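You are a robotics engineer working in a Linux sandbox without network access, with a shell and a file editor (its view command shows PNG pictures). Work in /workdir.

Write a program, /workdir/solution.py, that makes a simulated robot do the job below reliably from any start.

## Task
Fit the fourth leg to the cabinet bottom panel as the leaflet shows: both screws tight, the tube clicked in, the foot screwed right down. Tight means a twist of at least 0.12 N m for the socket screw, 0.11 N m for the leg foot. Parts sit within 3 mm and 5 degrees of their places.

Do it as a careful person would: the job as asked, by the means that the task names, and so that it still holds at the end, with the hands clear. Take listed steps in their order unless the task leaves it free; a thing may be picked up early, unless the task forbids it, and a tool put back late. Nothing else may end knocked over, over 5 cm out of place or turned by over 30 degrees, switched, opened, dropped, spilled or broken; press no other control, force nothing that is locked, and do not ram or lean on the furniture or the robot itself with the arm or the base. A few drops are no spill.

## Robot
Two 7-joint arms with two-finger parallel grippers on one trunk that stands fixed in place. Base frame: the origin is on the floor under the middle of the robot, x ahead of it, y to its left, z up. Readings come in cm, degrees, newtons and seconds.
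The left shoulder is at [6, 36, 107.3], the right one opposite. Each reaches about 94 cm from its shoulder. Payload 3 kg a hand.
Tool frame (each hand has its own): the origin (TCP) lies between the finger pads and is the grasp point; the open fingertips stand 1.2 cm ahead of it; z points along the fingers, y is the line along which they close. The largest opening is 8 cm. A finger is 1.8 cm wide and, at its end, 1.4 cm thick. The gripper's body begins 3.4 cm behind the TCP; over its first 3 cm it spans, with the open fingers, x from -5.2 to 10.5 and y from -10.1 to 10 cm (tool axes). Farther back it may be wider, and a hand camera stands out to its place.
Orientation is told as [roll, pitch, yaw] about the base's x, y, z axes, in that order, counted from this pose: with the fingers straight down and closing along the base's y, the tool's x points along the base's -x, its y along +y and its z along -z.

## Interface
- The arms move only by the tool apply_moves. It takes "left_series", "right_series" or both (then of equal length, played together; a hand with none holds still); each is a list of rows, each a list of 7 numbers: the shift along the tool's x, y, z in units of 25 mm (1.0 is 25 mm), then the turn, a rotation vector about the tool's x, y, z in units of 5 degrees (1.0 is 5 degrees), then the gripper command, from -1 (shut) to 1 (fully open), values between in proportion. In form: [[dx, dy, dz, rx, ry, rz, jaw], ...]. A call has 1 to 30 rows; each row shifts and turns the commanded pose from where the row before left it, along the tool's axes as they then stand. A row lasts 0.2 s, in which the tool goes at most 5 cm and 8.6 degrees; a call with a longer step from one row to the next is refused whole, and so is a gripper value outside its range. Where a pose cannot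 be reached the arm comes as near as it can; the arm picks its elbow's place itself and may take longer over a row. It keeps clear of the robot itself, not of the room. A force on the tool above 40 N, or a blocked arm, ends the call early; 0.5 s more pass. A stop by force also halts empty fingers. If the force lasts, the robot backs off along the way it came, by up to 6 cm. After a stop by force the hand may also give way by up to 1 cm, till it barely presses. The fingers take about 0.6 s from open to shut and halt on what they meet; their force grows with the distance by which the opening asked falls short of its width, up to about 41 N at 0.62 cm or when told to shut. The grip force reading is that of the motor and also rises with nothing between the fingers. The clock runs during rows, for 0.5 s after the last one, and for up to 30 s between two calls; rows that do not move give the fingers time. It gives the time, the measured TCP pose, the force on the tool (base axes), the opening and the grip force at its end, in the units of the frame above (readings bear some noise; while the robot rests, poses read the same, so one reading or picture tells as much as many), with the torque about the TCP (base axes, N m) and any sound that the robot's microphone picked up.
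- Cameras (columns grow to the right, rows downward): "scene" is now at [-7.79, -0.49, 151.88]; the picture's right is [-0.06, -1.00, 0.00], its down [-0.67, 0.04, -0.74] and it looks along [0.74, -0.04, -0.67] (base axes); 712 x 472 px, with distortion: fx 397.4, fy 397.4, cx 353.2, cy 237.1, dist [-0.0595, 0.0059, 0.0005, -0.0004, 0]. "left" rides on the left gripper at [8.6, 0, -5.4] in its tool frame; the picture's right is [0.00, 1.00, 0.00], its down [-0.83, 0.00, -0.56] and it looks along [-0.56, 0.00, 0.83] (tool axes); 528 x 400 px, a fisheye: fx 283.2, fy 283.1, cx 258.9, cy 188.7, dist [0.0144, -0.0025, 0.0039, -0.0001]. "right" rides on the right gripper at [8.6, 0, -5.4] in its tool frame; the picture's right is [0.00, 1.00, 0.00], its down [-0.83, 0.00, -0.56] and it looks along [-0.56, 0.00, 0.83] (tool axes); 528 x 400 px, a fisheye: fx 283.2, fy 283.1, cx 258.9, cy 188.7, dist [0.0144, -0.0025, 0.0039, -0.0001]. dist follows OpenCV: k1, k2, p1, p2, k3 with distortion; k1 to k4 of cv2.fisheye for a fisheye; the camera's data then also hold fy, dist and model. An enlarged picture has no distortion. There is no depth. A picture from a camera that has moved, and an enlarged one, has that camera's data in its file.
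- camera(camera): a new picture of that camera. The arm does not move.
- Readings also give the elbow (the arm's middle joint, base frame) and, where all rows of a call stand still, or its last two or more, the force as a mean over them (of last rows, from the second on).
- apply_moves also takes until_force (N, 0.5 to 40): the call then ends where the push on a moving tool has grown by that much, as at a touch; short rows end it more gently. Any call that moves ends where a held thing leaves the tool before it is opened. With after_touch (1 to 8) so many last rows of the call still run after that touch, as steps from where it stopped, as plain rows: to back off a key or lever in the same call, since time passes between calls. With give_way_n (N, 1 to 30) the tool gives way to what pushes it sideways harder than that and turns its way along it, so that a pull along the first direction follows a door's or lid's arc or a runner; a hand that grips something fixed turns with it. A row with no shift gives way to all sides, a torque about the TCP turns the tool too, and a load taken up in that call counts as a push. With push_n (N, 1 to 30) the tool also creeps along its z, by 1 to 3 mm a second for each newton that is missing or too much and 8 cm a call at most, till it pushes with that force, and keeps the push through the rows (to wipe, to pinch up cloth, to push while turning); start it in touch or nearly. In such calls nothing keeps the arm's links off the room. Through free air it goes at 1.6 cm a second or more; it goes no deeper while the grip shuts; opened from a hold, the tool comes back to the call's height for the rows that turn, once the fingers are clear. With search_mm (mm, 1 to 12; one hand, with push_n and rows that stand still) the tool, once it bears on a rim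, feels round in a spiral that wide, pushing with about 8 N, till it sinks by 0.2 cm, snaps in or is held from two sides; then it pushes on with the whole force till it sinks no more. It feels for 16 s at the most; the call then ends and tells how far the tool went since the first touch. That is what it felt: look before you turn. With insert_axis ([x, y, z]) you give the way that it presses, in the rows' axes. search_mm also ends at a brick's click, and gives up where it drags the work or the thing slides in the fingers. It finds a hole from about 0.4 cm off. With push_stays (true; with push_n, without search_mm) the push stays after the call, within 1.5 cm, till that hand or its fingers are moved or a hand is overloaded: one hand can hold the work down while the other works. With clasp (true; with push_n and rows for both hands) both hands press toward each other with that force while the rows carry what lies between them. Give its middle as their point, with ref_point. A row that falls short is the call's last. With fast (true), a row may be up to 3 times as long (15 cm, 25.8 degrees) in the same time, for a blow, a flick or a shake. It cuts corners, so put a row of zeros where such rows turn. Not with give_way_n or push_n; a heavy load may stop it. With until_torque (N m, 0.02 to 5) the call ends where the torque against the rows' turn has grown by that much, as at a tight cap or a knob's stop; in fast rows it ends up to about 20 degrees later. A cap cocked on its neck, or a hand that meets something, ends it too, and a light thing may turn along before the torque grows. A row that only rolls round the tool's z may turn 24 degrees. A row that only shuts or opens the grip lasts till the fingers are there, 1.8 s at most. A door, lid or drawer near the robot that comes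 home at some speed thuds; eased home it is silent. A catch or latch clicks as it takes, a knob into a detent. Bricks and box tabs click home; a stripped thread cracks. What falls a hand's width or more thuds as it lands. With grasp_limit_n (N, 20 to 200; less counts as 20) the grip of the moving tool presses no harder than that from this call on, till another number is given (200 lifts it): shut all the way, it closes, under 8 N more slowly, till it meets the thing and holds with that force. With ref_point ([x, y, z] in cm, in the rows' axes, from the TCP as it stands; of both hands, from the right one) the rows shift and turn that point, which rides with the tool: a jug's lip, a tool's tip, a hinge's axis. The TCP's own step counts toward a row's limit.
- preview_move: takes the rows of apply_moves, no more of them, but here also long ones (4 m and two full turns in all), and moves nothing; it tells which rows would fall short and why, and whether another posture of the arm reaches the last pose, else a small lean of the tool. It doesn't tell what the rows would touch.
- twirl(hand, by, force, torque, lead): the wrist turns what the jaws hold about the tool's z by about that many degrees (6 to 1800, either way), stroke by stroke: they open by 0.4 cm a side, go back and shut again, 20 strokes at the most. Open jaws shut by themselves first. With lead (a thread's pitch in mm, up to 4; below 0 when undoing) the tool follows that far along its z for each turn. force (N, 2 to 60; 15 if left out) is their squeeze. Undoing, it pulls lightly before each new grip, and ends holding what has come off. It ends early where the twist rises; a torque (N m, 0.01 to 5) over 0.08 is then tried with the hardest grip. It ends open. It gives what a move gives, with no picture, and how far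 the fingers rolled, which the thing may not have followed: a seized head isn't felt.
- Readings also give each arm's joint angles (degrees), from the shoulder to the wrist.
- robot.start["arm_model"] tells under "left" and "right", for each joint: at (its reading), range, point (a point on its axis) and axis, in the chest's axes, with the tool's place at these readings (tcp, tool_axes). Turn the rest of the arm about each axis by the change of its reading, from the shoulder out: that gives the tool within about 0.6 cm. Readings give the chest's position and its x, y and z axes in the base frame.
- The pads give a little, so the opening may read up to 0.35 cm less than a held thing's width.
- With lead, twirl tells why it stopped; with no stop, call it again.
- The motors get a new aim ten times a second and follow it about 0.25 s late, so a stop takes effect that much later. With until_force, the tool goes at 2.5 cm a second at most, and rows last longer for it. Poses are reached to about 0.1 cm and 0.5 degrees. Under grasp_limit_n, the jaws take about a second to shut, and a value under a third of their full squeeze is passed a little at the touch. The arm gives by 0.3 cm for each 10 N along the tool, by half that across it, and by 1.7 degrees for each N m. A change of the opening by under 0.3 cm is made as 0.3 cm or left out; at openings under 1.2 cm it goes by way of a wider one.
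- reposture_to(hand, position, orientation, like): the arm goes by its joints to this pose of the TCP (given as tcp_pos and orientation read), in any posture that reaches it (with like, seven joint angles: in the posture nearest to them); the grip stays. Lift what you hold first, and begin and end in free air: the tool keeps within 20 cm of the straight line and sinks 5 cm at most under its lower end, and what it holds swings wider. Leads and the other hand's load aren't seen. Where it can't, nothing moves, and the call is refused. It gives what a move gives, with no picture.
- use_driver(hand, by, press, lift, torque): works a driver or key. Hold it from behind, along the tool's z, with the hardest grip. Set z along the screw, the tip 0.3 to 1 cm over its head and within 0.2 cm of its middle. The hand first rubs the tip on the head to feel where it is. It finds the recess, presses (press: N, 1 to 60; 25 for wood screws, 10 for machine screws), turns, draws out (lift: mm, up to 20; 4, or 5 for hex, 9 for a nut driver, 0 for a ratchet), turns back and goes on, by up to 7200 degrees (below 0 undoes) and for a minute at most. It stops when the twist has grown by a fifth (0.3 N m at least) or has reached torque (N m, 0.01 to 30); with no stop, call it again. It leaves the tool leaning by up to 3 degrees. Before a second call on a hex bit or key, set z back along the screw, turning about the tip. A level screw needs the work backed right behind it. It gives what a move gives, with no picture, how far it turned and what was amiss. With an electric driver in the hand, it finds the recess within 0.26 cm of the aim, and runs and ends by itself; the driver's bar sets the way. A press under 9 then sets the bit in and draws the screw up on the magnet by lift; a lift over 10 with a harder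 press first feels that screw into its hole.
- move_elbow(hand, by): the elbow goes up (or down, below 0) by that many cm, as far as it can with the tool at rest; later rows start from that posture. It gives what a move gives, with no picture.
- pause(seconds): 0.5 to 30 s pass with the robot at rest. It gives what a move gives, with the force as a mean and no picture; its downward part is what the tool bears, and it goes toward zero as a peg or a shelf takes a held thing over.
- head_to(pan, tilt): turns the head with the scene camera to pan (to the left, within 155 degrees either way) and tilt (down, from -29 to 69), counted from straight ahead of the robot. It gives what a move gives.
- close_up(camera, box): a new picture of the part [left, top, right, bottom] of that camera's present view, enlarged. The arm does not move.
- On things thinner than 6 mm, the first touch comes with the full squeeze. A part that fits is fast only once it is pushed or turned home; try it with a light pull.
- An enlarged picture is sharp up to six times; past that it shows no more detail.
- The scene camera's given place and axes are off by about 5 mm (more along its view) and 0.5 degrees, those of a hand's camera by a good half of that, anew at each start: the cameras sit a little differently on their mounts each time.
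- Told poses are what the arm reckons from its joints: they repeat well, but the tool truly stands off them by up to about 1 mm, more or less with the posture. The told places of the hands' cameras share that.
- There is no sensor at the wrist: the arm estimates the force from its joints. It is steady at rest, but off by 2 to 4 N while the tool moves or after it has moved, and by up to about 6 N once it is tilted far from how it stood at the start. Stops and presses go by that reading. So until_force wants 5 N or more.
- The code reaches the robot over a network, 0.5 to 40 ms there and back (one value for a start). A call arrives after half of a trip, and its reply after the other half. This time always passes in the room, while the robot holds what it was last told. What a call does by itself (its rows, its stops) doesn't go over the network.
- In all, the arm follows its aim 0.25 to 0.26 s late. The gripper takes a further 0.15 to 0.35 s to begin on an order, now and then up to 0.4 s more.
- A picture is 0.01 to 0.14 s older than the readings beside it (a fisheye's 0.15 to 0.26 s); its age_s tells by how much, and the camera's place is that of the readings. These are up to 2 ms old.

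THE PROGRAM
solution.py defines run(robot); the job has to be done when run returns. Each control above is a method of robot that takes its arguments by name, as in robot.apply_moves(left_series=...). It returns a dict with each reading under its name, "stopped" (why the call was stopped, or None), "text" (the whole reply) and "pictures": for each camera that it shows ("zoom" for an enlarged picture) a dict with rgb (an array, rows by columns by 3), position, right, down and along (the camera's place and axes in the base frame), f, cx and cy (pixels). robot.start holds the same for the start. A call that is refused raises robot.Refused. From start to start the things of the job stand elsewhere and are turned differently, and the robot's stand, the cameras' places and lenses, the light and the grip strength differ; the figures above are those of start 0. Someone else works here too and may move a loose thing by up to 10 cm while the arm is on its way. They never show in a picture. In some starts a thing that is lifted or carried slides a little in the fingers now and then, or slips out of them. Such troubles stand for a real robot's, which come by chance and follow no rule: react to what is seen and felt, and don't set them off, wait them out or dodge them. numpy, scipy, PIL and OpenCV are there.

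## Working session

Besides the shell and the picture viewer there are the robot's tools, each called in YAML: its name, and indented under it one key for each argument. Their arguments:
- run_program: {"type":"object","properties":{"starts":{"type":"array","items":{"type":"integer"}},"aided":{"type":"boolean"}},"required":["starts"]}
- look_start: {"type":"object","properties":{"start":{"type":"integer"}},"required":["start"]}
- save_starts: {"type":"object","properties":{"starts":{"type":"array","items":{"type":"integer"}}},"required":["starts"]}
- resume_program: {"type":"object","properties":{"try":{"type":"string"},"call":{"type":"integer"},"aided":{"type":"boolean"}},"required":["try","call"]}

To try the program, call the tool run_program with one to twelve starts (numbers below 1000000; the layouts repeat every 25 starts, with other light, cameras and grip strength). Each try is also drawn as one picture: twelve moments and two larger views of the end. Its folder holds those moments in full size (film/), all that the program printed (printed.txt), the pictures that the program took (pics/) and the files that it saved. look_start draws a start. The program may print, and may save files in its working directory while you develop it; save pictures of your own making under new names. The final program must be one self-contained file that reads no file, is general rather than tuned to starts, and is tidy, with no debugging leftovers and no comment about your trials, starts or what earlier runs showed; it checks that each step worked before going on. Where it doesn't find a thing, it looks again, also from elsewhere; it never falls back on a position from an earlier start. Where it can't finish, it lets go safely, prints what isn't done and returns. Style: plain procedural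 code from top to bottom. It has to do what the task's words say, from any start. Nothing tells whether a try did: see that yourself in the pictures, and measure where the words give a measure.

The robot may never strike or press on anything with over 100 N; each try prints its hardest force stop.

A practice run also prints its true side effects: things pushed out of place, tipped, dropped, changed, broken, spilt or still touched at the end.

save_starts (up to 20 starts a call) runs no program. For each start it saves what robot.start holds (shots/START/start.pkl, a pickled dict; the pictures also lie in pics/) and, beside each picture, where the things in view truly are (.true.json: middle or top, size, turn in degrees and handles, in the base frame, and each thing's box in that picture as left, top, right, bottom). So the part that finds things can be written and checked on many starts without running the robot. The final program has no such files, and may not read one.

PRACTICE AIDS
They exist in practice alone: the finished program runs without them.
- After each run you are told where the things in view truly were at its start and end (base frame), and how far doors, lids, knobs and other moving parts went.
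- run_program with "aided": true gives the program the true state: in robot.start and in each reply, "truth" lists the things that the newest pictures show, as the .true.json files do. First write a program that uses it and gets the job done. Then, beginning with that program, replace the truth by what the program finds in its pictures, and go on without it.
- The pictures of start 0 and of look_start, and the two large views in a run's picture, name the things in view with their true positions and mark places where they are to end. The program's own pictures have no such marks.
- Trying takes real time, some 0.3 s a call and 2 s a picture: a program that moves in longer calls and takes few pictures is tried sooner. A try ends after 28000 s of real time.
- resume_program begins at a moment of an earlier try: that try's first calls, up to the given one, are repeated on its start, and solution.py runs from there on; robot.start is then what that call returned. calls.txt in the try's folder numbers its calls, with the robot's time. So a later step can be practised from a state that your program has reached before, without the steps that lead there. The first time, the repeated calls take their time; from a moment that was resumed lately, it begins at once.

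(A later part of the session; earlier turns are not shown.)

```bash
cd /workdir; python3 -c "
import json,pickle
for s in range(25):
    d=pickle.load(open(f'shots/{s}/start.pkl','rb'))
    T={}
    for c in ('scene','left','right'):
        for t in json.load(open(f'shots/{s}/pics/000_{c}.true.json'))['things']:
            T[(t['name'],tuple(t['centre']))]=t
    print(s,'L',d['left_tcp_pos'],'R',d['right_tcp_pos'],'head',d['head pan, tilt'], 'cam',d['pictures']['scene']['position'],d['pictures']['scene']['f'],d['pictures']['left']['f'])
    print('    ',' | '.join(f\"{t['name'].split()[-1]} {t['centre']} {t.get('yaw')} {t.get('tilt')}\" for t in T.values()))
print(json.load(open(f'shots/2/pics/000_scene.true.json')))
"; python3 -c "
import pickle,cv2,numpy as np
ims=[]
for s in range(12,25):
    d=pickle.load(open(f'shots/{s}/start.pkl','rb'))
    im=d['pictures']['scene']['rgb'][:,:,::-1].copy()[110:330,120:600]
    cv2.putText(im,str(s),(10,30),0,1,(0,255,255),2)
    ims.append(im)
ims+= [ims[0]*0]*2
cv2.imwrite(f'my/sheet2.png',np.vstack([np.hstack(ims[i:i+3]) for i in range(0,15,3)]))
"
```

```text
0 L [56.59, 16.21, 109.95] R [44.14, -74.4, 100.24] head [-3.2, 42.1] cam [ -7.79  -0.49 151.88] 397.4 283.2
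     panel [84.4, 20.8, 80.1] -82.0 0 | socket [64.5, -19.5, 77.8] -91.0 0 | screw [73.1, -15.9, 77.2] 121.0 0 | screw [75.7, -20.2, 77.2] 121.0 0 | tube [88.7, -39.9, 75.7] 27.0 90 | foot [64.3, -39.0, 75.9] -167.0 60 | screwdriver [63.6, 10.7, 75.5] -87.0 0
1 L [59.34, 15.24, 106.15] R [35.21, -66.21, 104.66] head [0.9, 41.3] cam [-7.72e+00  1.40e-01  1.52e+02] 387.6 283.2
     panel [80.4, 17.1, 80.1] -91.0 0 | socket [66.2, -14.6, 77.8] -95.0 0 | screw [78.2, -16.0, 77.2] 65.0 0 | screw [76.2, -20.5, 77.2] 65.0 0 | tube [90.0, -36.8, 75.7] 115.0 90 | foot [75.0, -36.9, 76.0] -101.0 0 | screwdriver [59.4, 25.7, 75.5] -85.0 0
2 L [63.32, 24.9, 100.4] R [65.01, -24.79, 100.47] head [-1.4, 43.4] cam [ -7.89  -0.21 151.69] 324.6 283.2
     panel [84.5, 25.4, 80.1] 92.0 0 | socket [70.3, -22.9, 77.8] -91.0 0 | screw [70.2, -6.0, 77.2] 75.0 0 | screw [68.9, -10.8, 77.2] 75.0 0 | tube [79.9, -19.9, 75.7] -36.0 90 | foot [61.9, -32.6, 76.0] -15.0 0 | block [70.2, -28.9, 75.5] -91.0 0 | screwdriver [89.4, -24.0, 89.9] -90.0 0 | screwdriver [63.5, 11.4, 75.5] -99.0 0 | o [88.9, -24.0, 84.8] None None | block [69.5, -8.4, 75.5] -105.0 0 | shaft [89.5, -24.0, 79.5] None None | block [89.5, -24.0, 77.5] -90.0 0
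3 L [56.89, 30.05, 106.18] R [48.47, -17.33, 99.43] head [3.0, 43.4] cam [ -7.89   0.44 151.69] 339.2 283.2
     panel [84.3, 28.1, 80.1] -79.0 0 | socket [68.2, -6.1, 77.8] -88.0 0 | screw [78.6, 2.3, 77.2] 81.0 0 | screw [77.8, -2.6, 77.2] 81.0 0 | tube [76.7, -30.9, 75.7] 144.0 90 | foot [59.1, -22.8, 76.0] -114.0 0 | screwdriver [61.1, 25.4, 75.5] -99.0 0 | block [68.4, -12.1, 75.5] -88.0 0 | block [78.2, -0.2, 75.5] -99.0 0 | screwdriver [89.4, -14.0, 89.9] -90.0 0 | o [88.9, -14.0, 84.8] None None
4 L [49.42, 30.12, 102.47] R [50.23, -17.36, 100.6] head [9.7, 44.0] cam [ -8.06   1.43 151.59] 376.2 283.2
     panel [84.6, 28.5, 80.1] -83.0 0 | socket [68.3, -10.3, 77.8] -89.0 0 | screw [77.4, -0.2, 77.2] 87.0 0 | screw [77.2, -5.2, 77.2] 87.0 0 | tube [85.7, -25.8, 75.7] -127.0 90 | foot [59.5, -24.4, 76.0] -19.0 0 | block [68.4, -16.3, 75.5] -89.0 0 | screwdriver [62.1, 17.7, 75.5] -84.0 0 | block [77.3, -2.7, 75.5] -93.0 0 | screwdriver [89.4, -14.0, 89.9] -90.0 0 | o [88.9, -14.0, 84.8] None None | shaft [89.5, -14.0, 79.5] None None
5 L [48.48, 21.04, 107.81] R [67.4, -16.96, 106.69] head [-0.4, 41.5] cam [-7.7400e+00 -7.0000e-02  1.5197e+02] 369.0 283.2
     panel [83.3, 30.8, 80.1] -93.0 0 | socket [68.1, -6.0, 77.8] -98.0 0 | screw [76.9, -5.0, 77.2] 116.0 0 | screw [79.0, -9.5, 77.2] 116.0 0 | tube [80.1, -23.1, 75.7] 156.0 90 | foot [67.6, -26.8, 76.0] 48.0 0 | screwdriver [89.4, -14.0, 89.9] -90.0 0 | o [88.9, -14.0, 84.8] None None | block [67.3, -11.9, 75.5] -98.0 0 | block [78.0, -7.2, 75.5] -64.0 0 | block [89.5, -14.0, 77.5] -90.0 0 | screwdriver [62.7, 31.4, 75.5] -95.0 0
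6 L [58.86, 32.81, 104.15] R [63.66, -20.86, 101.4] head [9.9, 43.7] cam [ -8.03   1.45 151.64] 364.2 283.2
     panel [82.6, 27.8, 80.1] -93.0 0 | socket [67.7, -5.8, 77.8] -86.0 0 | screw [78.1, 0.7, 77.2] 78.0 0 | screw [77.1, -4.2, 77.2] 78.0 0 | tube [81.3, -19.5, 75.7] -110.0 90 | foot [60.0, -18.1, 76.0] -94.0 0 | block [68.1, -11.8, 75.5] -86.0 0 | screwdriver [89.4, -9.0, 89.9] -90.0 0 | screwdriver [60.8, 42.8, 75.5] -101.0 0 | o [88.9, -9.0, 84.8] None None | block [77.6, -1.7, 75.5] -102.0 0 | shaft [89.5, -9.0, 79.5] None None | block [89.5, -9.0, 77.5] -90.0 0
7 L [48.65, 37.62, 99.09] R [62.56, -18.28, 108.33] head [6.9, 42.5] cam [ -7.88   1.03 151.81] 369.0 283.2
     panel [83.2, 34.4, 80.1] -94.0 0 | socket [64.3, 2.2, 77.8] -75.0 0 | screw [80.8, 6.6, 77.2] 66.0 0 | screw [78.8, 2.1, 77.2] 66.0 0 | tube [80.6, -8.2, 75.7] -63.0 90 | foot [65.7, -18.0, 75.8] 180.0 60 | screwdriver [62.2, 43.6, 75.5] -81.0 0 | screwdriver [89.4, -4.0, 89.9] -90.0 0 | block [65.8, -3.6, 75.5] -75.0 0 | o [88.9, -4.0, 84.8] None None | block [89.5, -4.0, 77.5] -90.0 0 | block [79.8, 4.4, 75.5] -114.0 0
8 L [57.62, 33.92, 108.43] R [57.0, -17.82, 99.97] head [-1.8, 42.1] cam [ -7.78  -0.27 151.89] 327.7 283.2
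     panel [85.6, 28.6, 80.1] -86.0 0 | socket [62.5, -2.7, 77.8] -73.0 0 | screw [80.0, -3.5, 77.2] 94.0 0 | screw [80.3, -8.5, 77.2] 94.0 0 | tube [81.1, -19.2, 75.7] -68.0 90 | foot [61.6, -26.0, 76.0] -26.0 0 | block [64.2, -8.5, 75.5] -73.0 0 | screwdriver [89.4, -14.0, 89.9] -90.0 0 | screwdriver [64.3, 36.6, 75.5] -76.0 0 | o [88.9, -14.0, 84.8] None None | block [80.2, -6.0, 75.5] -86.0 0 | shaft [89.5, -14.0, 79.5] None None | block [89.5, -14.0, 77.5] -90.0 0
9 L [58.57, 30.62, 106.93] R [52.34, -15.3, 107.3] head [5.7, 43.5] cam [ -7.63   0.87 151.38] 335.9 283.2
     panel [82.6, 17.6, 80.1] 82.0 0 | socket [72.5, -11.8, 77.8] -100.0 0 | screw [81.1, -7.4, 77.2] 87.0 0 | screw [80.8, -12.4, 77.2] 87.0 0 | tube [77.9, -22.0, 75.7] -53.0 90 | foot [60.4, -17.6, 76.0] 50.0 0 | screwdriver [60.9, 28.4, 75.5] -98.0 0 | block [71.4, -17.7, 75.5] -100.0 0 | screwdriver [89.4, -14.0, 89.9] -90.0 0 | o [88.9, -14.0, 84.8] None None | block [80.9, -9.9, 75.5] -93.0 0
10 L [55.65, 27.29, 109.66] R [51.35, -10.95, 108.33] head [-0.3, 41.2] cam [-7.7100e+00 -5.0000e-02  1.5202e+02] 336.8 283.2
     panel [84.1, 32.5, 80.1] -88.0 0 | socket [67.9, -5.1, 77.8] -95.0 0 | tube [81.2, -27.5, 75.7] -17.0 90 | foot [72.3, -15.9, 75.8] -34.0 60 | screwdriver [60.6, 26.7, 75.5] -87.0 0 | block [67.4, -11.1, 75.5] -95.0 0 | screwdriver [89.4, -9.0, 89.9] -90.0 0 | block [77.8, -1.8, 75.5] -98.0 0 | o [88.9, -9.0, 84.8] None None
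11 L [59.12, 26.73, 107.24] R [48.59, -18.13, 106.23] head [3.4, 42.5] cam [ -7.83   0.5  151.83] 307.4 283.2
     panel [82.2, 23.6, 80.1] -85.0 0 | socket [68.2, -12.5, 77.8] -102.0 0 | screw [79.9, -6.5, 77.2] 72.0 0 | screw [78.4, -11.3, 77.2] 72.0 0 | tube [83.0, -27.2, 75.7] -94.0 90 | foot [71.6, -29.4, 75.8] -23.0 60 | screwdriver [61.6, 26.5, 75.5] -95.0 0 | block [67.0, -18.4, 75.5] -102.0 0 | screwdriver [89.4, -14.0, 89.9] -90.0 0 | block [79.1, -8.9, 75.5] -108.0 0
12 L [46.85, 29.02, 102.65] R [61.01, -25.23, 109.15] head [6.0, 41.5] cam [ -7.78   0.9  151.98] 311.1 283.2
     panel [83.4, 22.9, 80.1] -99.0 0 | socket [64.2, -12.8, 77.8] -102.0 0 | screw [78.2, -3.7, 77.2] 77.0 0 | screw [77.0, -8.6, 77.2] 77.0 0 | tube [79.5, -18.9, 75.7] 38.0 90 | foot [75.4, -27.3, 76.0] -168.0 0 | screwdriver [60.8, 31.8, 75.5] -80.0 0 | block [62.9, -18.6, 75.5] -102.0 0 | screwdriver [89.4, -14.0, 89.9] -90.0 0 | o [88.9, -14.0, 84.8] None None | block [77.6, -6.1, 75.5] -103.0 0 | shaft [89.5, -14.0, 79.5] None None | block [89.5, -14.0, 77.5] -90.0 0
13 L [52.14, 26.56, 105.5] R [55.85, -22.52, 108.55] head [7.9, 43.8] cam [ -8.     1.17 151.63] 366.4 283.2
     panel [83.9, 24.2, 80.1] -80.0 0 | socket [64.3, -4.6, 77.8] -100.0 0 | screw [76.7, -1.3, 77.2] 78.0 0 | screw [75.6, -6.2, 77.2] 78.0 0 | tube [79.1, -28.4, 75.7] 25.0 90 | foot [58.0, -13.0, 76.1] -63.0 5 | screwdriver [62.1, 19.7, 75.5] -94.0 0 | block [63.2, -10.5, 75.5] -100.0 0 | screwdriver [89.4, -14.0, 89.9] -90.0 0 | o [88.9, -14.0, 84.8] None None | block [76.1, -3.7, 75.5] -102.0 0
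14 L [56.43, 26.8, 101.79] R [61.62, -25.82, 99.98] head [-0.1, 42.6] cam [-7.8300e+00 -1.0000e-02  1.5181e+02] 388.2 283.2
     panel [83.7, 18.2, 80.1] -86.0 0 | socket [62.0, -12.5, 77.8] -69.0 0 | screw [78.3, -7.1, 77.2] 81.0 0 | screw [77.4, -12.0, 77.2] 81.0 0 | tube [76.6, -23.5, 75.7] -143.0 90 | foot [64.1, -32.0, 76.0] 17.0 0 | block [64.1, -18.1, 75.5] -69.0 0 | screwdriver [60.9, 20.4, 75.5] -86.0 0 | screwdriver [89.4, -14.0, 89.9] -90.0 0 | o [88.9, -14.0, 84.8] None None | block [77.9, -9.6, 75.5] -99.0 0 | shaft [89.5, -14.0, 79.5] None None | block [89.5, -14.0, 77.5] -90.0 0
15 L [57.32, 36.57, 105.71] R [59.89, -15.32, 100.59] head [21.7, 45.4] cam [ -8.64   3.08 151.39] 332.3 283.2
     panel [82.0, 24.9, 80.1] 91.0 0 | socket [68.9, -6.3, 77.8] -94.0 0 | screw [79.7, -2.5, 77.2] 78.0 0 | screw [78.7, -7.4, 77.2] 78.0 0 | tube [80.7, -15.9, 77.7] 59.0 0 | foot [72.9, -19.9, 75.8] -156.0 60 | block [68.4, -12.3, 75.5] -94.0 0 | screwdriver [59.1, 30.1, 75.5] -92.0 0 | screwdriver [89.4, -14.0, 89.9] -90.0 0 | o [88.9, -14.0, 84.8] None None | block [79.2, -4.9, 75.5] -102.0 0 | shaft [89.5, -14.0, 79.5] None None | block [89.5, -14.0, 77.5] -90.0 0
16 L [57.76, 18.75, 101.97] R [48.41, -20.37, 100.65] head [0.0, 41.1] cam [-7.7100e+00  1.0000e-02  1.5203e+02] 383.1 283.2
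     panel [84.4, 19.3, 80.1] 99.0 0 | socket [64.8, -12.1, 77.8] -100.0 0 | screw [80.6, -7.3, 77.2] 116.0 0 | screw [82.8, -11.8, 77.2] 116.0 0 | tube [80.5, -41.6, 75.7] 145.0 90 | foot [69.4, -42.4, 76.0] 93.0 0 | screwdriver [61.8, 9.4, 75.5] -91.0 0 | block [63.8, -18.1, 75.5] -100.0 0 | screwdriver [89.4, -24.0, 89.9] -90.0 0 | block [81.7, -9.6, 75.5] -64.0 0 | o [88.9, -24.0, 84.8] None None
17 L [48.59, 19.59, 107.84] R [54.18, -26.5, 105.56] head [7.3, 35.1] cam [ -7.39   1.14 152.96] 364.3 283.2
     panel [82.1, 17.5, 80.1] -97.0 0 | socket [67.6, -19.6, 77.8] -103.0 0 | tube [82.6, -31.1, 75.7] 169.0 90 | foot [64.7, -39.2, 75.8] 25.0 60 | block [66.2, -25.4, 75.5] -103.0 0 | screwdriver [61.6, 22.1, 75.5] -96.0 0 | screwdriver [89.4, -19.0, 89.9] -90.0 0 | o [88.9, -19.0, 84.8] None None | block [79.9, -13.7, 75.5] -80.0 0
18 L [58.69, 19.31, 103.27] R [62.07, -20.77, 103.38] head [-0.1, 43.2] cam [-7.8700e+00 -1.0000e-02  1.5172e+02] 405.3 283.2
     panel [84.0, 18.5, 80.1] -100.0 0 | socket [62.2, -9.7, 77.8] -80.0 0 | screw [74.6, -6.6, 77.2] 91.0 0 | screw [74.7, -11.6, 77.2] 91.0 0 | tube [72.5, -26.3, 75.7] -129.0 90 | foot [66.2, -29.1, 76.0] 83.0 0 | screwdriver [60.3, 20.6, 75.5] -87.0 0 | block [63.2, -15.6, 75.5] -80.0 0 | screwdriver [89.4, -19.0, 89.9] -90.0 0 | o [88.9, -19.0, 84.8] None None | block [74.6, -9.1, 75.5] -89.0 0 | shaft [89.5, -19.0, 79.5] None None | block [89.5, -19.0, 77.5] -90.0 0
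19 L [50.76, 26.07, 103.54] R [59.45, -21.61, 109.84] head [2.2, 42.8] cam [ -7.84   0.34 151.78] 331.5 283.2
     panel [83.3, 22.6, 80.1] 80.0 0 | socket [69.0, -11.0, 77.8] -90.0 0 | screw [78.2, -3.1, 77.2] 83.0 0 | screw [77.6, -8.1, 77.2] 83.0 0 | tube [79.9, -16.1, 75.7] -30.0 90 | foot [61.0, -28.4, 76.0] -122.0 0 | screwdriver [62.3, 36.3, 75.5] -92.0 0 | block [69.0, -17.0, 75.5] -90.0 0 | screwdriver [89.4, -14.0, 89.9] -90.0 0 | o [88.9, -14.0, 84.8] None None | block [77.9, -5.6, 75.5] -97.0 0 | shaft [89.5, -14.0, 79.5] None None | block [89.5, -14.0, 77.5] -90.0 0
20 L [47.01, 35.96, 102.87] R [55.8, -17.9, 105.1] head [10.9, 46.3] cam [ -8.27   1.56 151.27] 325.2 283.2
     panel [83.9, 28.4, 80.1] -93.0 0 | socket [65.1, -3.1, 77.8] -94.0 0 | screw [78.5, 3.8, 77.2] 86.0 0 | screw [78.2, -1.2, 77.2] 86.0 0 | tube [79.5, -10.3, 75.7] 23.0 90 | foot [58.3, -21.0, 75.8] 85.0 60 | screwdriver [60.4, 33.1, 75.5] -90.0 0 | block [64.7, -9.1, 75.5] -94.0 0 | screwdriver [89.4, -4.0, 89.9] -90.0 0 | o [88.9, -4.0, 84.8] None None | block [78.4, 1.3, 75.5] -94.0 0
21 L [55.91, 40.19, 104.79] R [66.72, -11.92, 101.28] head [4.3, 43.5] cam [ -7.92   0.64 151.68] 324.6 283.2
     panel [84.1, 30.2, 80.1] -90.0 0 | socket [67.9, -5.7, 77.8] -87.0 0 | screw [81.1, 6.1, 77.2] 70.0 0 | screw [79.4, 1.4, 77.2] 70.0 0 | tube [80.1, -15.7, 75.7] -63.0 90 | foot [62.0, -18.1, 75.9] -64.0 60 | screwdriver [89.4, -9.0, 89.9] -90.0 0 | block [68.2, -11.7, 75.5] -87.0 0 | o [88.9, -9.0, 84.8] None None | screwdriver [62.9, 41.1, 75.5] -100.0 0 | shaft [89.5, -9.0, 79.5] None None | block [89.5, -9.0, 77.5] -90.0 0 | block [80.2, 3.7, 75.5] -110.0 0
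22 L [62.1, 25.52, 103.19] R [52.71, -24.54, 101.83] head [1.1, 43.7] cam [ -7.91   0.16 151.64] 395.2 283.2
     panel [83.5, 24.1, 80.1] -95.0 0 | socket [70.1, -8.4, 77.8] -95.0 0 | screw [78.3, -11.3, 77.2] 87.0 0 | screw [78.1, -16.3, 77.2] 87.0 0 | tube [77.2, -32.1, 75.7] -21.0 90 | foot [60.1, -21.8, 76.0] -133.0 0 | screwdriver [60.5, 27.8, 75.5] -98.0 0 | block [69.6, -14.4, 75.5] -95.0 0 | block [78.2, -13.8, 75.5] -93.0 0 | screwdriver [89.4, -14.0, 89.9] -90.0 0 | o [88.9, -14.0, 84.8] None None | shaft [89.5, -14.0, 79.5] None None
23 L [48.75, 21.59, 101.54] R [51.02, -18.45, 108.34] head [3.8, 43.0] cam [ -7.87   0.58 151.75] 328.7 283.2
     panel [82.0, 18.2, 80.1] -85.0 0 | socket [69.0, -16.0, 77.8] -90.0 0 | screw [76.8, -7.4, 77.2] 107.0 0 | screw [78.3, -12.2, 77.2] 107.0 0 | tube [78.8, -24.5, 75.7] -146.0 90 | foot [60.7, -30.3, 76.0] -143.0 0 | screwdriver [60.1, 28.7, 75.5] -95.0 0 | block [69.0, -22.0, 75.5] -90.0 0 | screwdriver [89.4, -19.0, 89.9] -90.0 0 | block [77.5, -9.8, 75.5] -73.0 0 | o [88.9, -19.0, 84.8] None None
24 L [54.54, 18.57, 107.7] R [57.54, -26.55, 103.99] head [0.5, 41.3] cam [-7.72e+00  7.00e-02  1.52e+02] 344.1 283.2
     panel [83.5, 20.2, 80.1] -80.0 0 | socket [64.4, -14.2, 77.8] -76.0 0 | screw [76.8, -5.5, 77.2] 79.0 0 | screw [75.9, -10.4, 77.2] 79.0 0 | tube [88.8, -33.0, 75.7] -37.0 90 | foot [65.2, -34.4, 76.0] -151.0 0 | block [65.9, -20.0, 75.5] -76.0 0 | screwdriver [59.4, 29.7, 75.5] -94.0 0 | screwdriver [89.4, -19.0, 89.9] -90.0 0 | o [88.9, -19.0, 84.8] None None | block [76.3, -8.0, 75.5] -101.0 0 | shaft [89.5, -19.0, 79.5] None None | block [89.5, -19.0, 77.5] -90.0 0
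{'time_s': 0.0, 'things': [{'name': 'cabinet bottom panel', 'centre': [84.5, 25.4, 80.1], 'size': [37.0, 28.0, 12.2], 'yaw': 92.0, 'tilt': 0, 'foot_top_z': [74.0, 86.2], 'box': [220, 173, 332, 249]}, {'name': 'leg socket', 'centre': [70.3, -22.9, 77.8], 'size': [8.8, 4.8, 3.5], 'yaw': -91.0, 'tilt': 0, 'foot_top_z': [76.1, 79.6], 'box': [406, 227, 434, 243]}, {'name': 'socket screw', 'centre': [70.2, -6.0, 77.2], 'size': [1.1, 1.1, 2.1], 'yaw': 75.0, 'tilt': 0, 'foot_top_z': [76.2, 78.3]}, {'name': 'socket screw', 'centre': [68.9, -10.8, 77.2], 'size': [1.1, 1.1, 2.1], 'yaw': 75.0, 'tilt': 0, 'foot_top_z': [76.2, 78.3]}, {'name': 'leg tube', 'centre': [79.9, -19.9, 75.7], 'size': [3.4, 3.4, 7.5], 'yaw': -36.0, 'tilt': 90, 'foot_top_z': [74.0, 77.4], 'box': [400, 211, 412, 231]}, {'name': 'leg foot', 'centre': [61.9, -32.6, 76.0], 'size': [5.2, 5.2, 4.1], 'yaw': -15.0, 'tilt': 0, 'foot_top_z': [74.0, 78.1], 'box': [446, 247, 464, 263]}, {'name': 'leg parts block', 'centre': [70.2, -28.9, 75.5], 'size': [22.0, 6.0, 3.0], 'yaw': -91.0, 'tilt': 0, 'foot_top_z': [74.0, 77.0], 'box': [403, 230, 473, 250]}, {'name': 'electric cross screwdriver', 'centre': [89.4, -24.0, 89.9], 'size': [4.2, 4.2, 13.4], 'yaw': -90.0, 'tilt': 0, 'foot_top_z': [83.2, 96.6], 'box': [411, 180, 423, 189]}, {'name': 'cross screwdriver', 'centre': [63.5, 11.4, 75.5], 'size': [20.4, 3.4, 3.1], 'yaw': -99.0, 'tilt': 0, 'foot_top_z': [74.0, 77.1], 'handles': [[64.4, 17.0, 75.5]], 'box': [283, 250, 347, 263]}, {'name': 'way bar (green end pushed in: it drives in; red: o', 'centre': [88.9, -24.0, 84.8], 'moves': 'slides', 'axis': [-1.0, 0.0, -0.01], 'now': 0.5, 'shut_open': [-0.5, 0.5]}, {'name': 'screw block', 'centre': [69.5, -8.4, 75.5], 'size': [10.0, 5.0, 3.0], 'yaw': -105.0, 'tilt': 0, 'foot_top_z': [74.0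, 77.0], 'box': [360, 233, 392, 253]}, {'name': 'electric cross screwdriver shaft', 'centre': [89.5, -24.0, 79.5], 'moves': 'turns', 'axis': [-0.01, 0.0, 1.0], 'pivot': [89.5, -24.0, 74.6], 'now': 0.0, 'shut_open': [0.0, 360.0]}, {'name': 'tool block', 'centre': [89.5, -24.0, 77.5], 'size': [10.5, 7.0, 7.0], 'yaw': -90.0, 'tilt': 0, 'foot_top_z': [74.0, 81.0], 'box': [398, 187, 431, 214]}]}
```

View /workdir/my/sheet2.png

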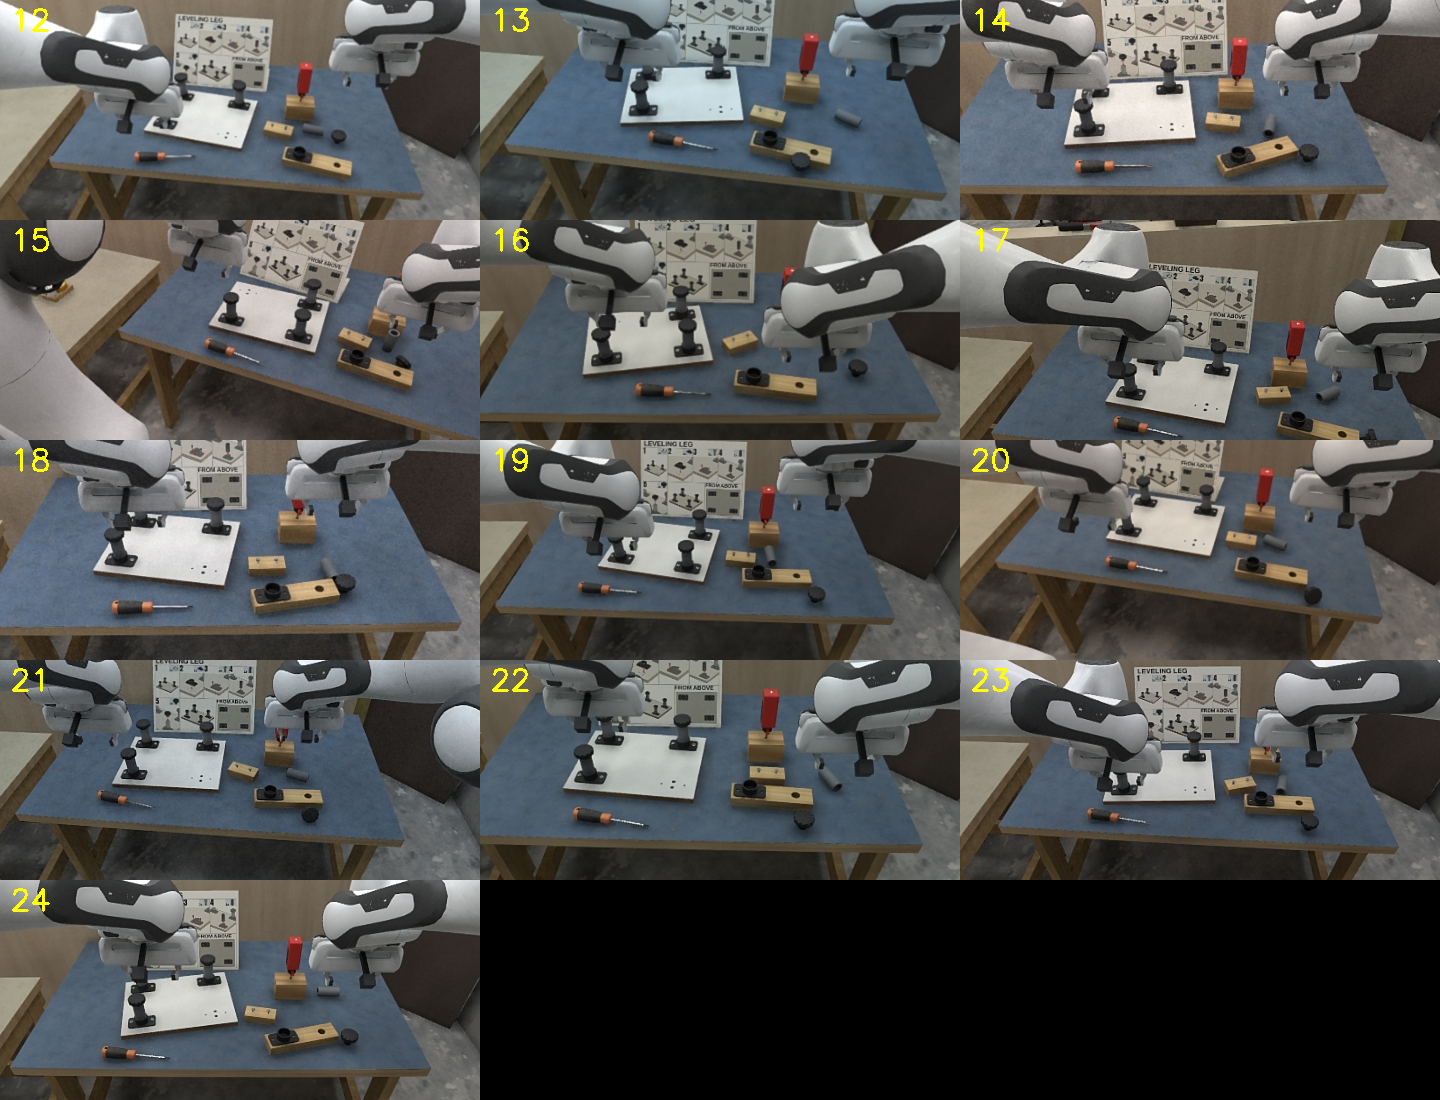

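View /workdir/runs/003_start0/pics/008_zoom.png

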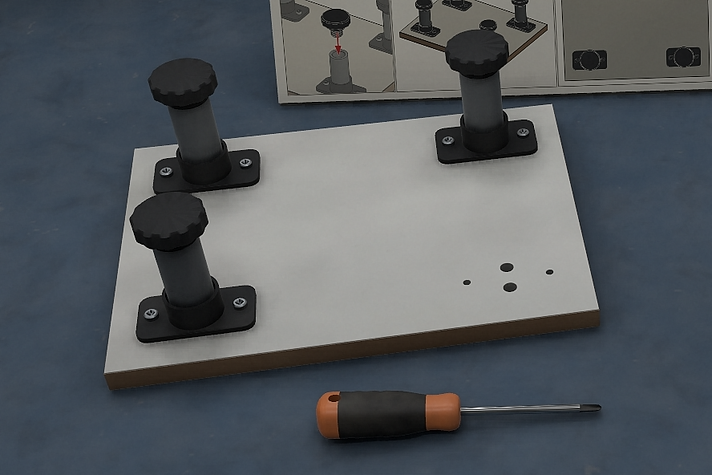

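```bash
cd /workdir; python3 -c "
import json,pickle
for s in range(25):
    for c in ('scene','left','right'):
        for t in json.load(open(f'shots/{s}/pics/000_{c}.true.json'))['things']:
            if 'way bar' in t['name']: print(s,t['now'],t['axis'],end=' | '); break
        else: continue
        break
"
cat > solution.py <<'E'
import numpy as np
def run(robot):
    s=robot.start
    print(s['left_tcp_pos'])
    r = robot.preview_move(left_series=[[-1.2,0,0,0,0,0,1]]*12)
    print(r['text']); print(r.keys())
    r = robot.apply_moves(left_series=[[-1.2,0,0,0,0,0,1]]*10)
    print(r['text'])
    r = robot.camera(camera='left')
    r = robot.camera(camera='scene')
    print(r['text'])
    try:
        r = robot.reposture_to(hand='right',position=[89.4,-24,104],orientation=[0,0,0])
        print(r['text'])
    except robot.Refused as e:
        print('refused',e)
E
```

```text
2 0.5 [-1.0, 0.0, -0.01] | 3 0.5 [-1.0, 0.0, -0.01] | 4 0.5 [-1.0, 0.0, -0.01] | 5 0.5 [-1.0, 0.0, -0.01] | 6 0.5 [-1.0, 0.0, -0.01] | 7 0.5 [-1.0, 0.0, -0.01] | 8 0.5 [-1.0, 0.0, -0.01] | 9 0.5 [-1.0, 0.0, -0.01] | 10 0.5 [-1.0, 0.0, -0.01] | 12 0.5 [-1.0, 0.0, -0.01] | 13 0.5 [-1.0, 0.0, -0.01] | 14 0.5 [-1.0, 0.0, -0.01] | 15 0.5 [-1.0, 0.0, -0.01] | 16 0.5 [-1.0, 0.0, -0.01] | 17 0.5 [-1.0, 0.0, -0.01] | 18 0.5 [-1.0, 0.0, -0.01] | 19 0.5 [-1.0, 0.0, -0.01] | 20 0.5 [-1.0, 0.0, -0.01] | 21 0.5 [-1.0, 0.0, -0.01] | 22 0.5 [-1.0, 0.0, -0.01] | 23 0.5 [-1.0, 0.0, -0.01] | 24 0.5 [-1.0, 0.0, -0.01] | 
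```

run_program:
  starts: [2]
  aided: true

```text
start 2: the program ran to its end; ended at 3 s after 5 calls; force stops 0; side effects: none; picture: runs/004_start2/film.png
truly, at the start (base frame, cm): cabinet bottom panel middle [84.5, 25.4, 80.1], turned 92.0 degrees; leg socket middle [70.3, -22.9, 77.8], turned -91.0 degrees; socket screw middle [70.2, -6.0, 77.2], turned 75.0 degrees; socket screw middle [68.9, -10.8, 77.2], turned 75.0 degrees; leg tube middle [79.9, -19.9, 75.7], turned -36.0 degrees; leg foot middle [61.9, -32.6, 76.0], turned -15.0 degrees; leg parts block middle [70.2, -28.9, 75.5], turned -91.0 degrees; electric cross screwdriver middle [89.4, -24.0, 89.9], turned -90.0 degrees; cross screwdriver middle [63.5, 11.4, 75.5], turned -99.0 degrees; way bar (green end pushed in: it drives in; red: o middle [88.9, -24.0, 84.8], slid to 0.5 (shut -0.5, open 0.5); screw block middle [69.5, -8.4, 75.5], turned -105.0 degrees; electric cross screwdriver shaft middle [89.5, -24.0, 79.5], turned to 0.0 degrees (shut 0.0, open 360.0); tool block middle [89.5, -24.0, 77.5], turned -90.0 degrees
truly, at the end (base frame, cm): cabinet bottom panel middle [84.5, 25.4, 80.1], turned 92.0 degrees; leg socket middle [70.3, -22.9, 77.8], turned -91.0 degrees; socket screw middle [70.2, -6.0, 77.2], turned 75.0 degrees; socket screw middle [68.9, -10.8, 77.2], turned 75.0 degrees; leg tube middle [79.9, -19.9, 75.7], turned -36.0 degrees; leg foot middle [61.9, -32.6, 76.0], turned -15.0 degrees; leg parts block middle [70.2, -28.9, 75.5], turned -91.0 degrees; electric cross screwdriver middle [89.4, -24.0, 89.9], turned -90.0 degrees; way bar (green end pushed in: it drives in; red: o middle [88.9, -24.0, 84.8], slid to 0.5 (shut -0.5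, open 0.5); screw block middle [69.5, -8.4, 75.5], turned -105.0 degrees; electric cross screwdriver shaft middle [89.5, -24.0, 79.5], turned to 0.0 degrees (shut 0.0, open 360.0); tool block middle [89.5, -24.0, 77.5], turned -90.0 degrees; cross screwdriver middle [63.5, 11.4, 75.5], turned -99.0 degrees; leaflet middle [112.5, -3.0, 87.3], turned -85.0 degrees
truly, parts that move: way bar (green end pushed in: it drives in; red: o slides from -5 (shut) to 5 (open) mm: 5 at the start, 5 to 5 on the way, 5 at the end; electric cross screwdriver shaft turns from 0 (shut) to 360 (open) degrees: 0 at the start, 0 to 0 on the way, 0 at the end
[63.32, 24.9, 100.4]
left hand would fall short: row 8, 9, 10, 11, 12 (row 8: the arm is stretched; short by 2.7 cm and 0.0 degrees; no clear posture reaches the last pose from here)
dict_keys(['stopped', 'text', 'left hand would fall short', 'truth', 'pictures'])
time_s: 2.5
left_tcp_pos: [84.65, 24.88, 100.36]
left_orientation: [0.0, 0.0, 0.1]
left_force: [0.4, 2.4, 2.3]
left_moment: [-0.23, 0.02, -0.05]
left_grip_width: 8.0
left_grip_force: 0.2
left_joint angles: [7.4, 65.0, 2.2, 25.6, -2.0, 89.4, 8.5]
left_elbow: [37.8, 31.51, 113.2]
left hand out of reach, approached as far as the arm can: row 8 (row 8: the arm is stretched; short by 2.7 cm and 0.0 degrees)
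right_tcp_pos: [65.01, -24.79, 100.48]
right_orientation: [0.1, 0.2, 0.0]
right_force: [0.7, 0.8, -1.3]
right_moment: [-0.11, 0.15, -0.02]
right_grip_width: 8.0
right_grip_force: 0.1
right_joint angles: [6.1, 12.8, 4.9, 111.9, -1.1, 55.4, 11.5]
right_elbow: [20.88, -33.72, 136.3]
left joints allow a turn about the tool's z of: [220.0, -110.0]
chest position: [-0.01, -0.0, 107.3]
chest axes: [[1.0, 0.0, 0.0], [0.0, 1.0, 0.0], [0.0, 0.0, 1.0]]
head pan, tilt: [-1.4, 43.4]
taken
refused it found no way there; nothing moved
```

```bash
mkdir -p /workdir/dev; cd /workdir/dev; cat > lib0.py <<'E'
import numpy as np, cv2, pickle
from scipy.spatial.transform import Rotation as Rot
R0=np.diag([-1.,1,-1])
S={}
def rot(axis,deg):
    a=np.array(axis,float); return Rot.from_rotvec(a/np.linalg.norm(a)*np.radians(deg)).as_matrix()
def note(r):
    S.update({k:v for k,v in r.items() if k not in('pictures',)})
    if r.get('stopped'): print('STOPPED',r['stopped'])
    return r
def init(robot):
    S['robot']=robot; note(robot.start); S['jaw']={'left':1,'right':1}
    for h in('left','right'):
        if S[h+'_grip_force']>5: S['jaw'][h]=-1
def pose(h):
    return np.array(S[h+'_tcp_pos'],float), Rot.from_euler('xyz',S[h+'_orientation'],degrees=True).as_matrix()@R0
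def ori(yaw=0,tilt=0):
    "tilt>0: fingers lean away from camera side (camera goes down)"
    return rot([0,0,1],yaw)@rot([0,1,0],-tilt)@R0
def rows_to(h,p,R,step=4.0,ang=8.0,start=None):
    p0,Rc=start or pose(h)
    rv=Rot.from_matrix(Rc.T@R).as_rotvec()
    n=int(max(1,np.ceil(np.linalg.norm(p-p0)/step),np.ceil(np.degrees(np.linalg.norm(rv))/ang)))
    rows=[];dR=Rot.from_rotvec(rv/n).as_matrix()
    for i in range(n):
        rows.append(list(Rc.T@(p-p0)/n/2.5)+list(np.degrees(rv)/n/5)+[S['jaw'][h]]);Rc=Rc@dR
    return rows
def go(h,p,R=None,step=4.0,ang=8.0,**kw):
    p=np.array(p,float)
    if R is None:R=pose(h)[1]
    rows=rows_to(h,p,R,step,ang)
    for i in range(0,len(rows),30):
        r=note(S['robot'].apply_moves(**{h+'_series':[[float(x) for x in w] for w in rows[i:i+30]]},**kw))
        for k in r:
            if 'reach' in k or 'short' in k: print(k,r[k])
        if r['stopped']:break
    return r
def jaw(h,w,**kw):
    S['jaw'][h]=w/4-1
    return note(S['robot'].apply_moves(**{h+'_series':[[0,0,0,0,0,0,S['jaw'][h]]]},**kw))
def show(h,tag=''):
    print(tag,h,S[h+'_tcp_pos'],S[h+'_orientation'],'F',S[h+'_force'],'M',S[h+'_moment'],'w',S[h+'_grip_width'],S[h+'_grip_force'],'q',S[h+'_joint angles'])
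def cam(c):
    r=S['robot'].camera(camera=c); 
    if 'truth' in r:S['truth']=r['truth']
    return r['pictures'][c]
def zoom(c,box):
    r=S['robot'].close_up(camera=c,box=[int(b) for b in box]); return r['pictures']['zoom']
def project(pic,P):
    P=np.atleast_2d(P)-pic['position']
    x,y,z=P@pic['right'],P@pic['down'],P@pic['along']
    k=pic.get('dist')
    if pic.get('model')=='fisheye':
        r=np.hypot(x,y)+1e-9;t=np.arctan2(r,z);s=t*(1+k[0]*t**2+k[1]*t**4+k[2]*t**6+k[3]*t**8)/r
        u,v=x*s,y*s
    else:
        u,v=x/z,y/z
        if k is not None:
            r2=u*u+v*v;g=1+k[0]*r2+k[1]*r2**2+k[4]*r2**3
            u,v=u*g+2*k[2]*u*v+k[3]*(r2+2*u*u),v*g+k[2]*(r2+2*v*v)+2*k[3]*u*v
    return np.stack([pic['f']*u+pic['cx'],pic.get('fy',pic['f'])*v+pic['cy']],-1)
def zoom_at(c,pic,P,half):
    u,v=project(pic,P)[0]; return zoom(c,[u-half*1.32,v-half,u+half*1.32,v+half])
def truth(name):
    return [t for t in S['truth'] if t['name']==name] if isinstance(S['truth'],list) else [t for t in S['truth']['things'] if t['name']==name]
E
cat > e1.py <<'E'
def run(robot):
    init(robot)
    print(type(S['truth']))
    go('left',[60,35,100],ori(0))
    go('right',[60,-20,100],ori(0))
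    sc=cam('scene')
    zoom_at('scene',sc,[60,-20,104],60)
    go('right',[60,-20,100],ori(90))
    sc=cam('scene')
    zoom_at('scene',sc,[60,-20,104],60)
    go('right',[55,-15,105],ori(90,90)); show('right')
    sc=cam('scene')
    zoom_at('scene',sc,[55,-22,105],70)
    go('right',[60,-20,100],ori(0))
    t=truth('leg tube')[0]; print(t)
    c=np.array(t['centre'])
    go('right',c+[-3,0,14],ori(0)); show('right')
    p=cam('right'); zoom_at('right',p,c,70)
    go('right',c+[0,0,24],ori(0))
    c=np.array(truth('leg foot')[0]['centre'])
    go('right',c+[0,0,12],ori(0)); show('right')
    p=cam('right'); zoom_at('right',p,c,70)
    c=np.array([70.3, -22.9, 77.8])
    go('right',c+[0,0,10],ori(0)); show('right')
    p=cam('right'); zoom_at('right',p,c,90)
    c=np.array([69.5, -8.4, 77.8])
    go('right',c+[0,0,8],ori(0)); show('right')
    p=cam('right'); zoom_at('right',p,c,70)
    go('right',[76,-24,92],ori(0,30)); show('right')
    p=cam('right')
E
cat > b.sh <<'E'
#!/bin/bash
cd /workdir/dev; cat "$@" > ../solution.py; python3 -m py_compile ../solution.py
E
chmod +x b.sh; ./b.sh lib0.py e1.py
cat > sheet.py <<'E'
import sys,cv2,numpy as np
out,cols,w=sys.argv[1],int(sys.argv[2]),int(sys.argv[3])
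ims=[]
for f in sys.argv[4:]:
    im=cv2.imread(f); h=int(w*0.76)
    s=min(w/im.shape[1],h/im.shape[0]); im=cv2.resize(im,None,fx=s,fy=s,interpolation=cv2.INTER_AREA)
    c=np.zeros((h,w,3),np.uint8); c[:im.shape[0],:im.shape[1]]=im[:h,:w]
    cv2.putText(c,f.split('/')[-1][:-4],(4,14),0,.45,(0,255,255),1); ims.append(c)
while len(ims)%cols: ims.append(ims[0]*0)
cv2.imwrite(out,np.vstack([np.hstack(ims[i:i+cols]) for i in range(0,len(ims),cols)]))
E
```

```text
(no output)
```

run_program:
  starts: [2]
  aided: true

```text
start 2: the program ran to its end; ended at 21 s after 26 calls; force stops 0; side effects: none; picture: runs/005_start2/film.png
truly, at the start (base frame, cm): cabinet bottom panel middle [84.5, 25.4, 80.1], turned 92.0 degrees; leg socket middle [70.3, -22.9, 77.8], turned -91.0 degrees; socket screw middle [70.2, -6.0, 77.2], turned 75.0 degrees; socket screw middle [68.9, -10.8, 77.2], turned 75.0 degrees; leg tube middle [79.9, -19.9, 75.7], turned -36.0 degrees; leg foot middle [61.9, -32.6, 76.0], turned -15.0 degrees; leg parts block middle [70.2, -28.9, 75.5], turned -91.0 degrees; electric cross screwdriver middle [89.4, -24.0, 89.9], turned -90.0 degrees; cross screwdriver middle [63.5, 11.4, 75.5], turned -99.0 degrees; way bar (green end pushed in: it drives in; red: o middle [88.9, -24.0, 84.8], slid to 0.5 (shut -0.5, open 0.5); screw block middle [69.5, -8.4, 75.5], turned -105.0 degrees; electric cross screwdriver shaft middle [89.5, -24.0, 79.5], turned to 0.0 degrees (shut 0.0, open 360.0); tool block middle [89.5, -24.0, 77.5], turned -90.0 degrees
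truly, at the end (base frame, cm): cabinet bottom panel middle [84.5, 25.4, 80.1], turned 92.0 degrees; leg socket middle [70.3, -22.9, 77.8], turned -91.0 degrees; socket screw middle [70.2, -6.0, 77.2], turned 75.0 degrees; socket screw middle [68.9, -10.8, 77.2], turned 75.0 degrees; leg tube middle [79.9, -19.9, 75.7], turned -36.0 degrees; leg foot middle [61.9, -32.6, 76.0], turned -15.0 degrees; electric cross screwdriver middle [89.4, -24.0, 89.9], turned -90.0 degrees; way bar (green end pushed in: it drives in; red: o middle [88.9, -24.0, 84.8], slid to 0.5 (shut -0.5, open 0.5); leg parts block middle [70.2, -28.9, 75.5], turned -91.0 degrees; electric cross screwdriver shaft middle [89.5, -24.0, 79.5], turned to 0.0 degrees (shut 0.0, open 360.0); tool block middle [89.5, -24.0, 77.5], turned -90.0 degrees; screw block middle [69.5, -8.4, 75.5], turned -105.0 degrees; cross screwdriver middle [63.5, 11.4, 75.5], turned -99.0 degrees; leaflet middle [112.5, -3.0, 87.3], turned -85.0 degrees
truly, parts that move: way bar (green end pushed in: it drives in; red: o slides from -5 (shut) to 5 (open) mm: 5 at the start, 5 to 5 on the way, 5 at the end; electric cross screwdriver shaft turns from 0 (shut) to 360 (open) degrees: 0 at the start, 0 to 0 on the way, 0 at the end
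<class 'list'>
 right [55.04, -15.01, 104.99] [-75.7, -89.9, 165.6] F [0.8, 1.4, -2.3] M [0.18, 0.28, 0.0] w 8.0 0.0 q [-9.7, 9.7, 10.5, 132.4, 89.5, 88.1, -142.1]
{'name': 'leg tube', 'centre': [79.9, -19.9, 75.7], 'size': [3.4, 3.4, 7.5], 'yaw': -36.0, 'tilt': 90, 'foot_top_z': [74.0, 77.4]}
 right [76.82, -19.76, 89.58] [0.2, 0.4, 0.1] F [1.7, 0.0, -2.9] M [-0.06, 0.05, 0.18] w 8.0 0.0 q [1.9, 43.7, 14.4, 81.0, -11.6, 57.1, 18.8]
 right [61.94, -32.72, 87.97] [0.2, -0.6, 0.1] F [-0.9, 0.1, 0.8] M [0.18, -0.05, 0.06] w 8.0 0.1 q [-11.9, 18.9, 15.1, 125.5, -8.0, 35.8, 8.7]
 right [70.38, -22.9, 87.69] [-0.5, 0.4, 0.0] F [0.2, 1.8, -1.8] M [-0.14, 0.05, 0.19] w 8.0 0.1 q [-1.5, 33.4, 14.5, 101.9, -11.6, 46.6, 18.8]
 right [69.46, -8.45, 85.81] [-0.2, -0.1, -0.2] F [1.5, 0.5, 0.0] M [0.06, 0.19, 0.12] w 8.0 0.1 q [11.0, 40.8, 14.8, 92.6, -13.2, 48.4, 31.4]
 right [76.07, -23.88, 91.9] [0.5, -29.8, 0.3] F [-0.1, 1.0, -2.5] M [0.0, -0.2, 0.34] w 8.0 0.0 q [3.8, 30.2, 4.4, 110.3, -27.5, 11.1, 32.3]
```

```bash
cd /workdir; ls runs/005_start2/pics/*.png | xargs -n1 basename | tr '\n' ' '; Z=$(ls runs/005_start2/pics/*zoom.png); python3 dev/sheet.py my/a.png 2 700 $(echo $Z | cut -d' ' -f1-3) $(ls runs/005_start2/pics/*right.png | tail -1);  python3 dev/sheet.py my/b.png 2 600 $(echo $Z | cut -d' ' -f4-7)
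```

```text
000_left.png 000_right.png 000_scene.png 003_scene.png 004_zoom.png 006_scene.png 007_zoom.png 009_scene.png 010_zoom.png 014_right.png 015_zoom.png 018_right.png 019_zoom.png 021_right.png 022_zoom.png 025_right.png 026_zoom.png 028_right.png 
```

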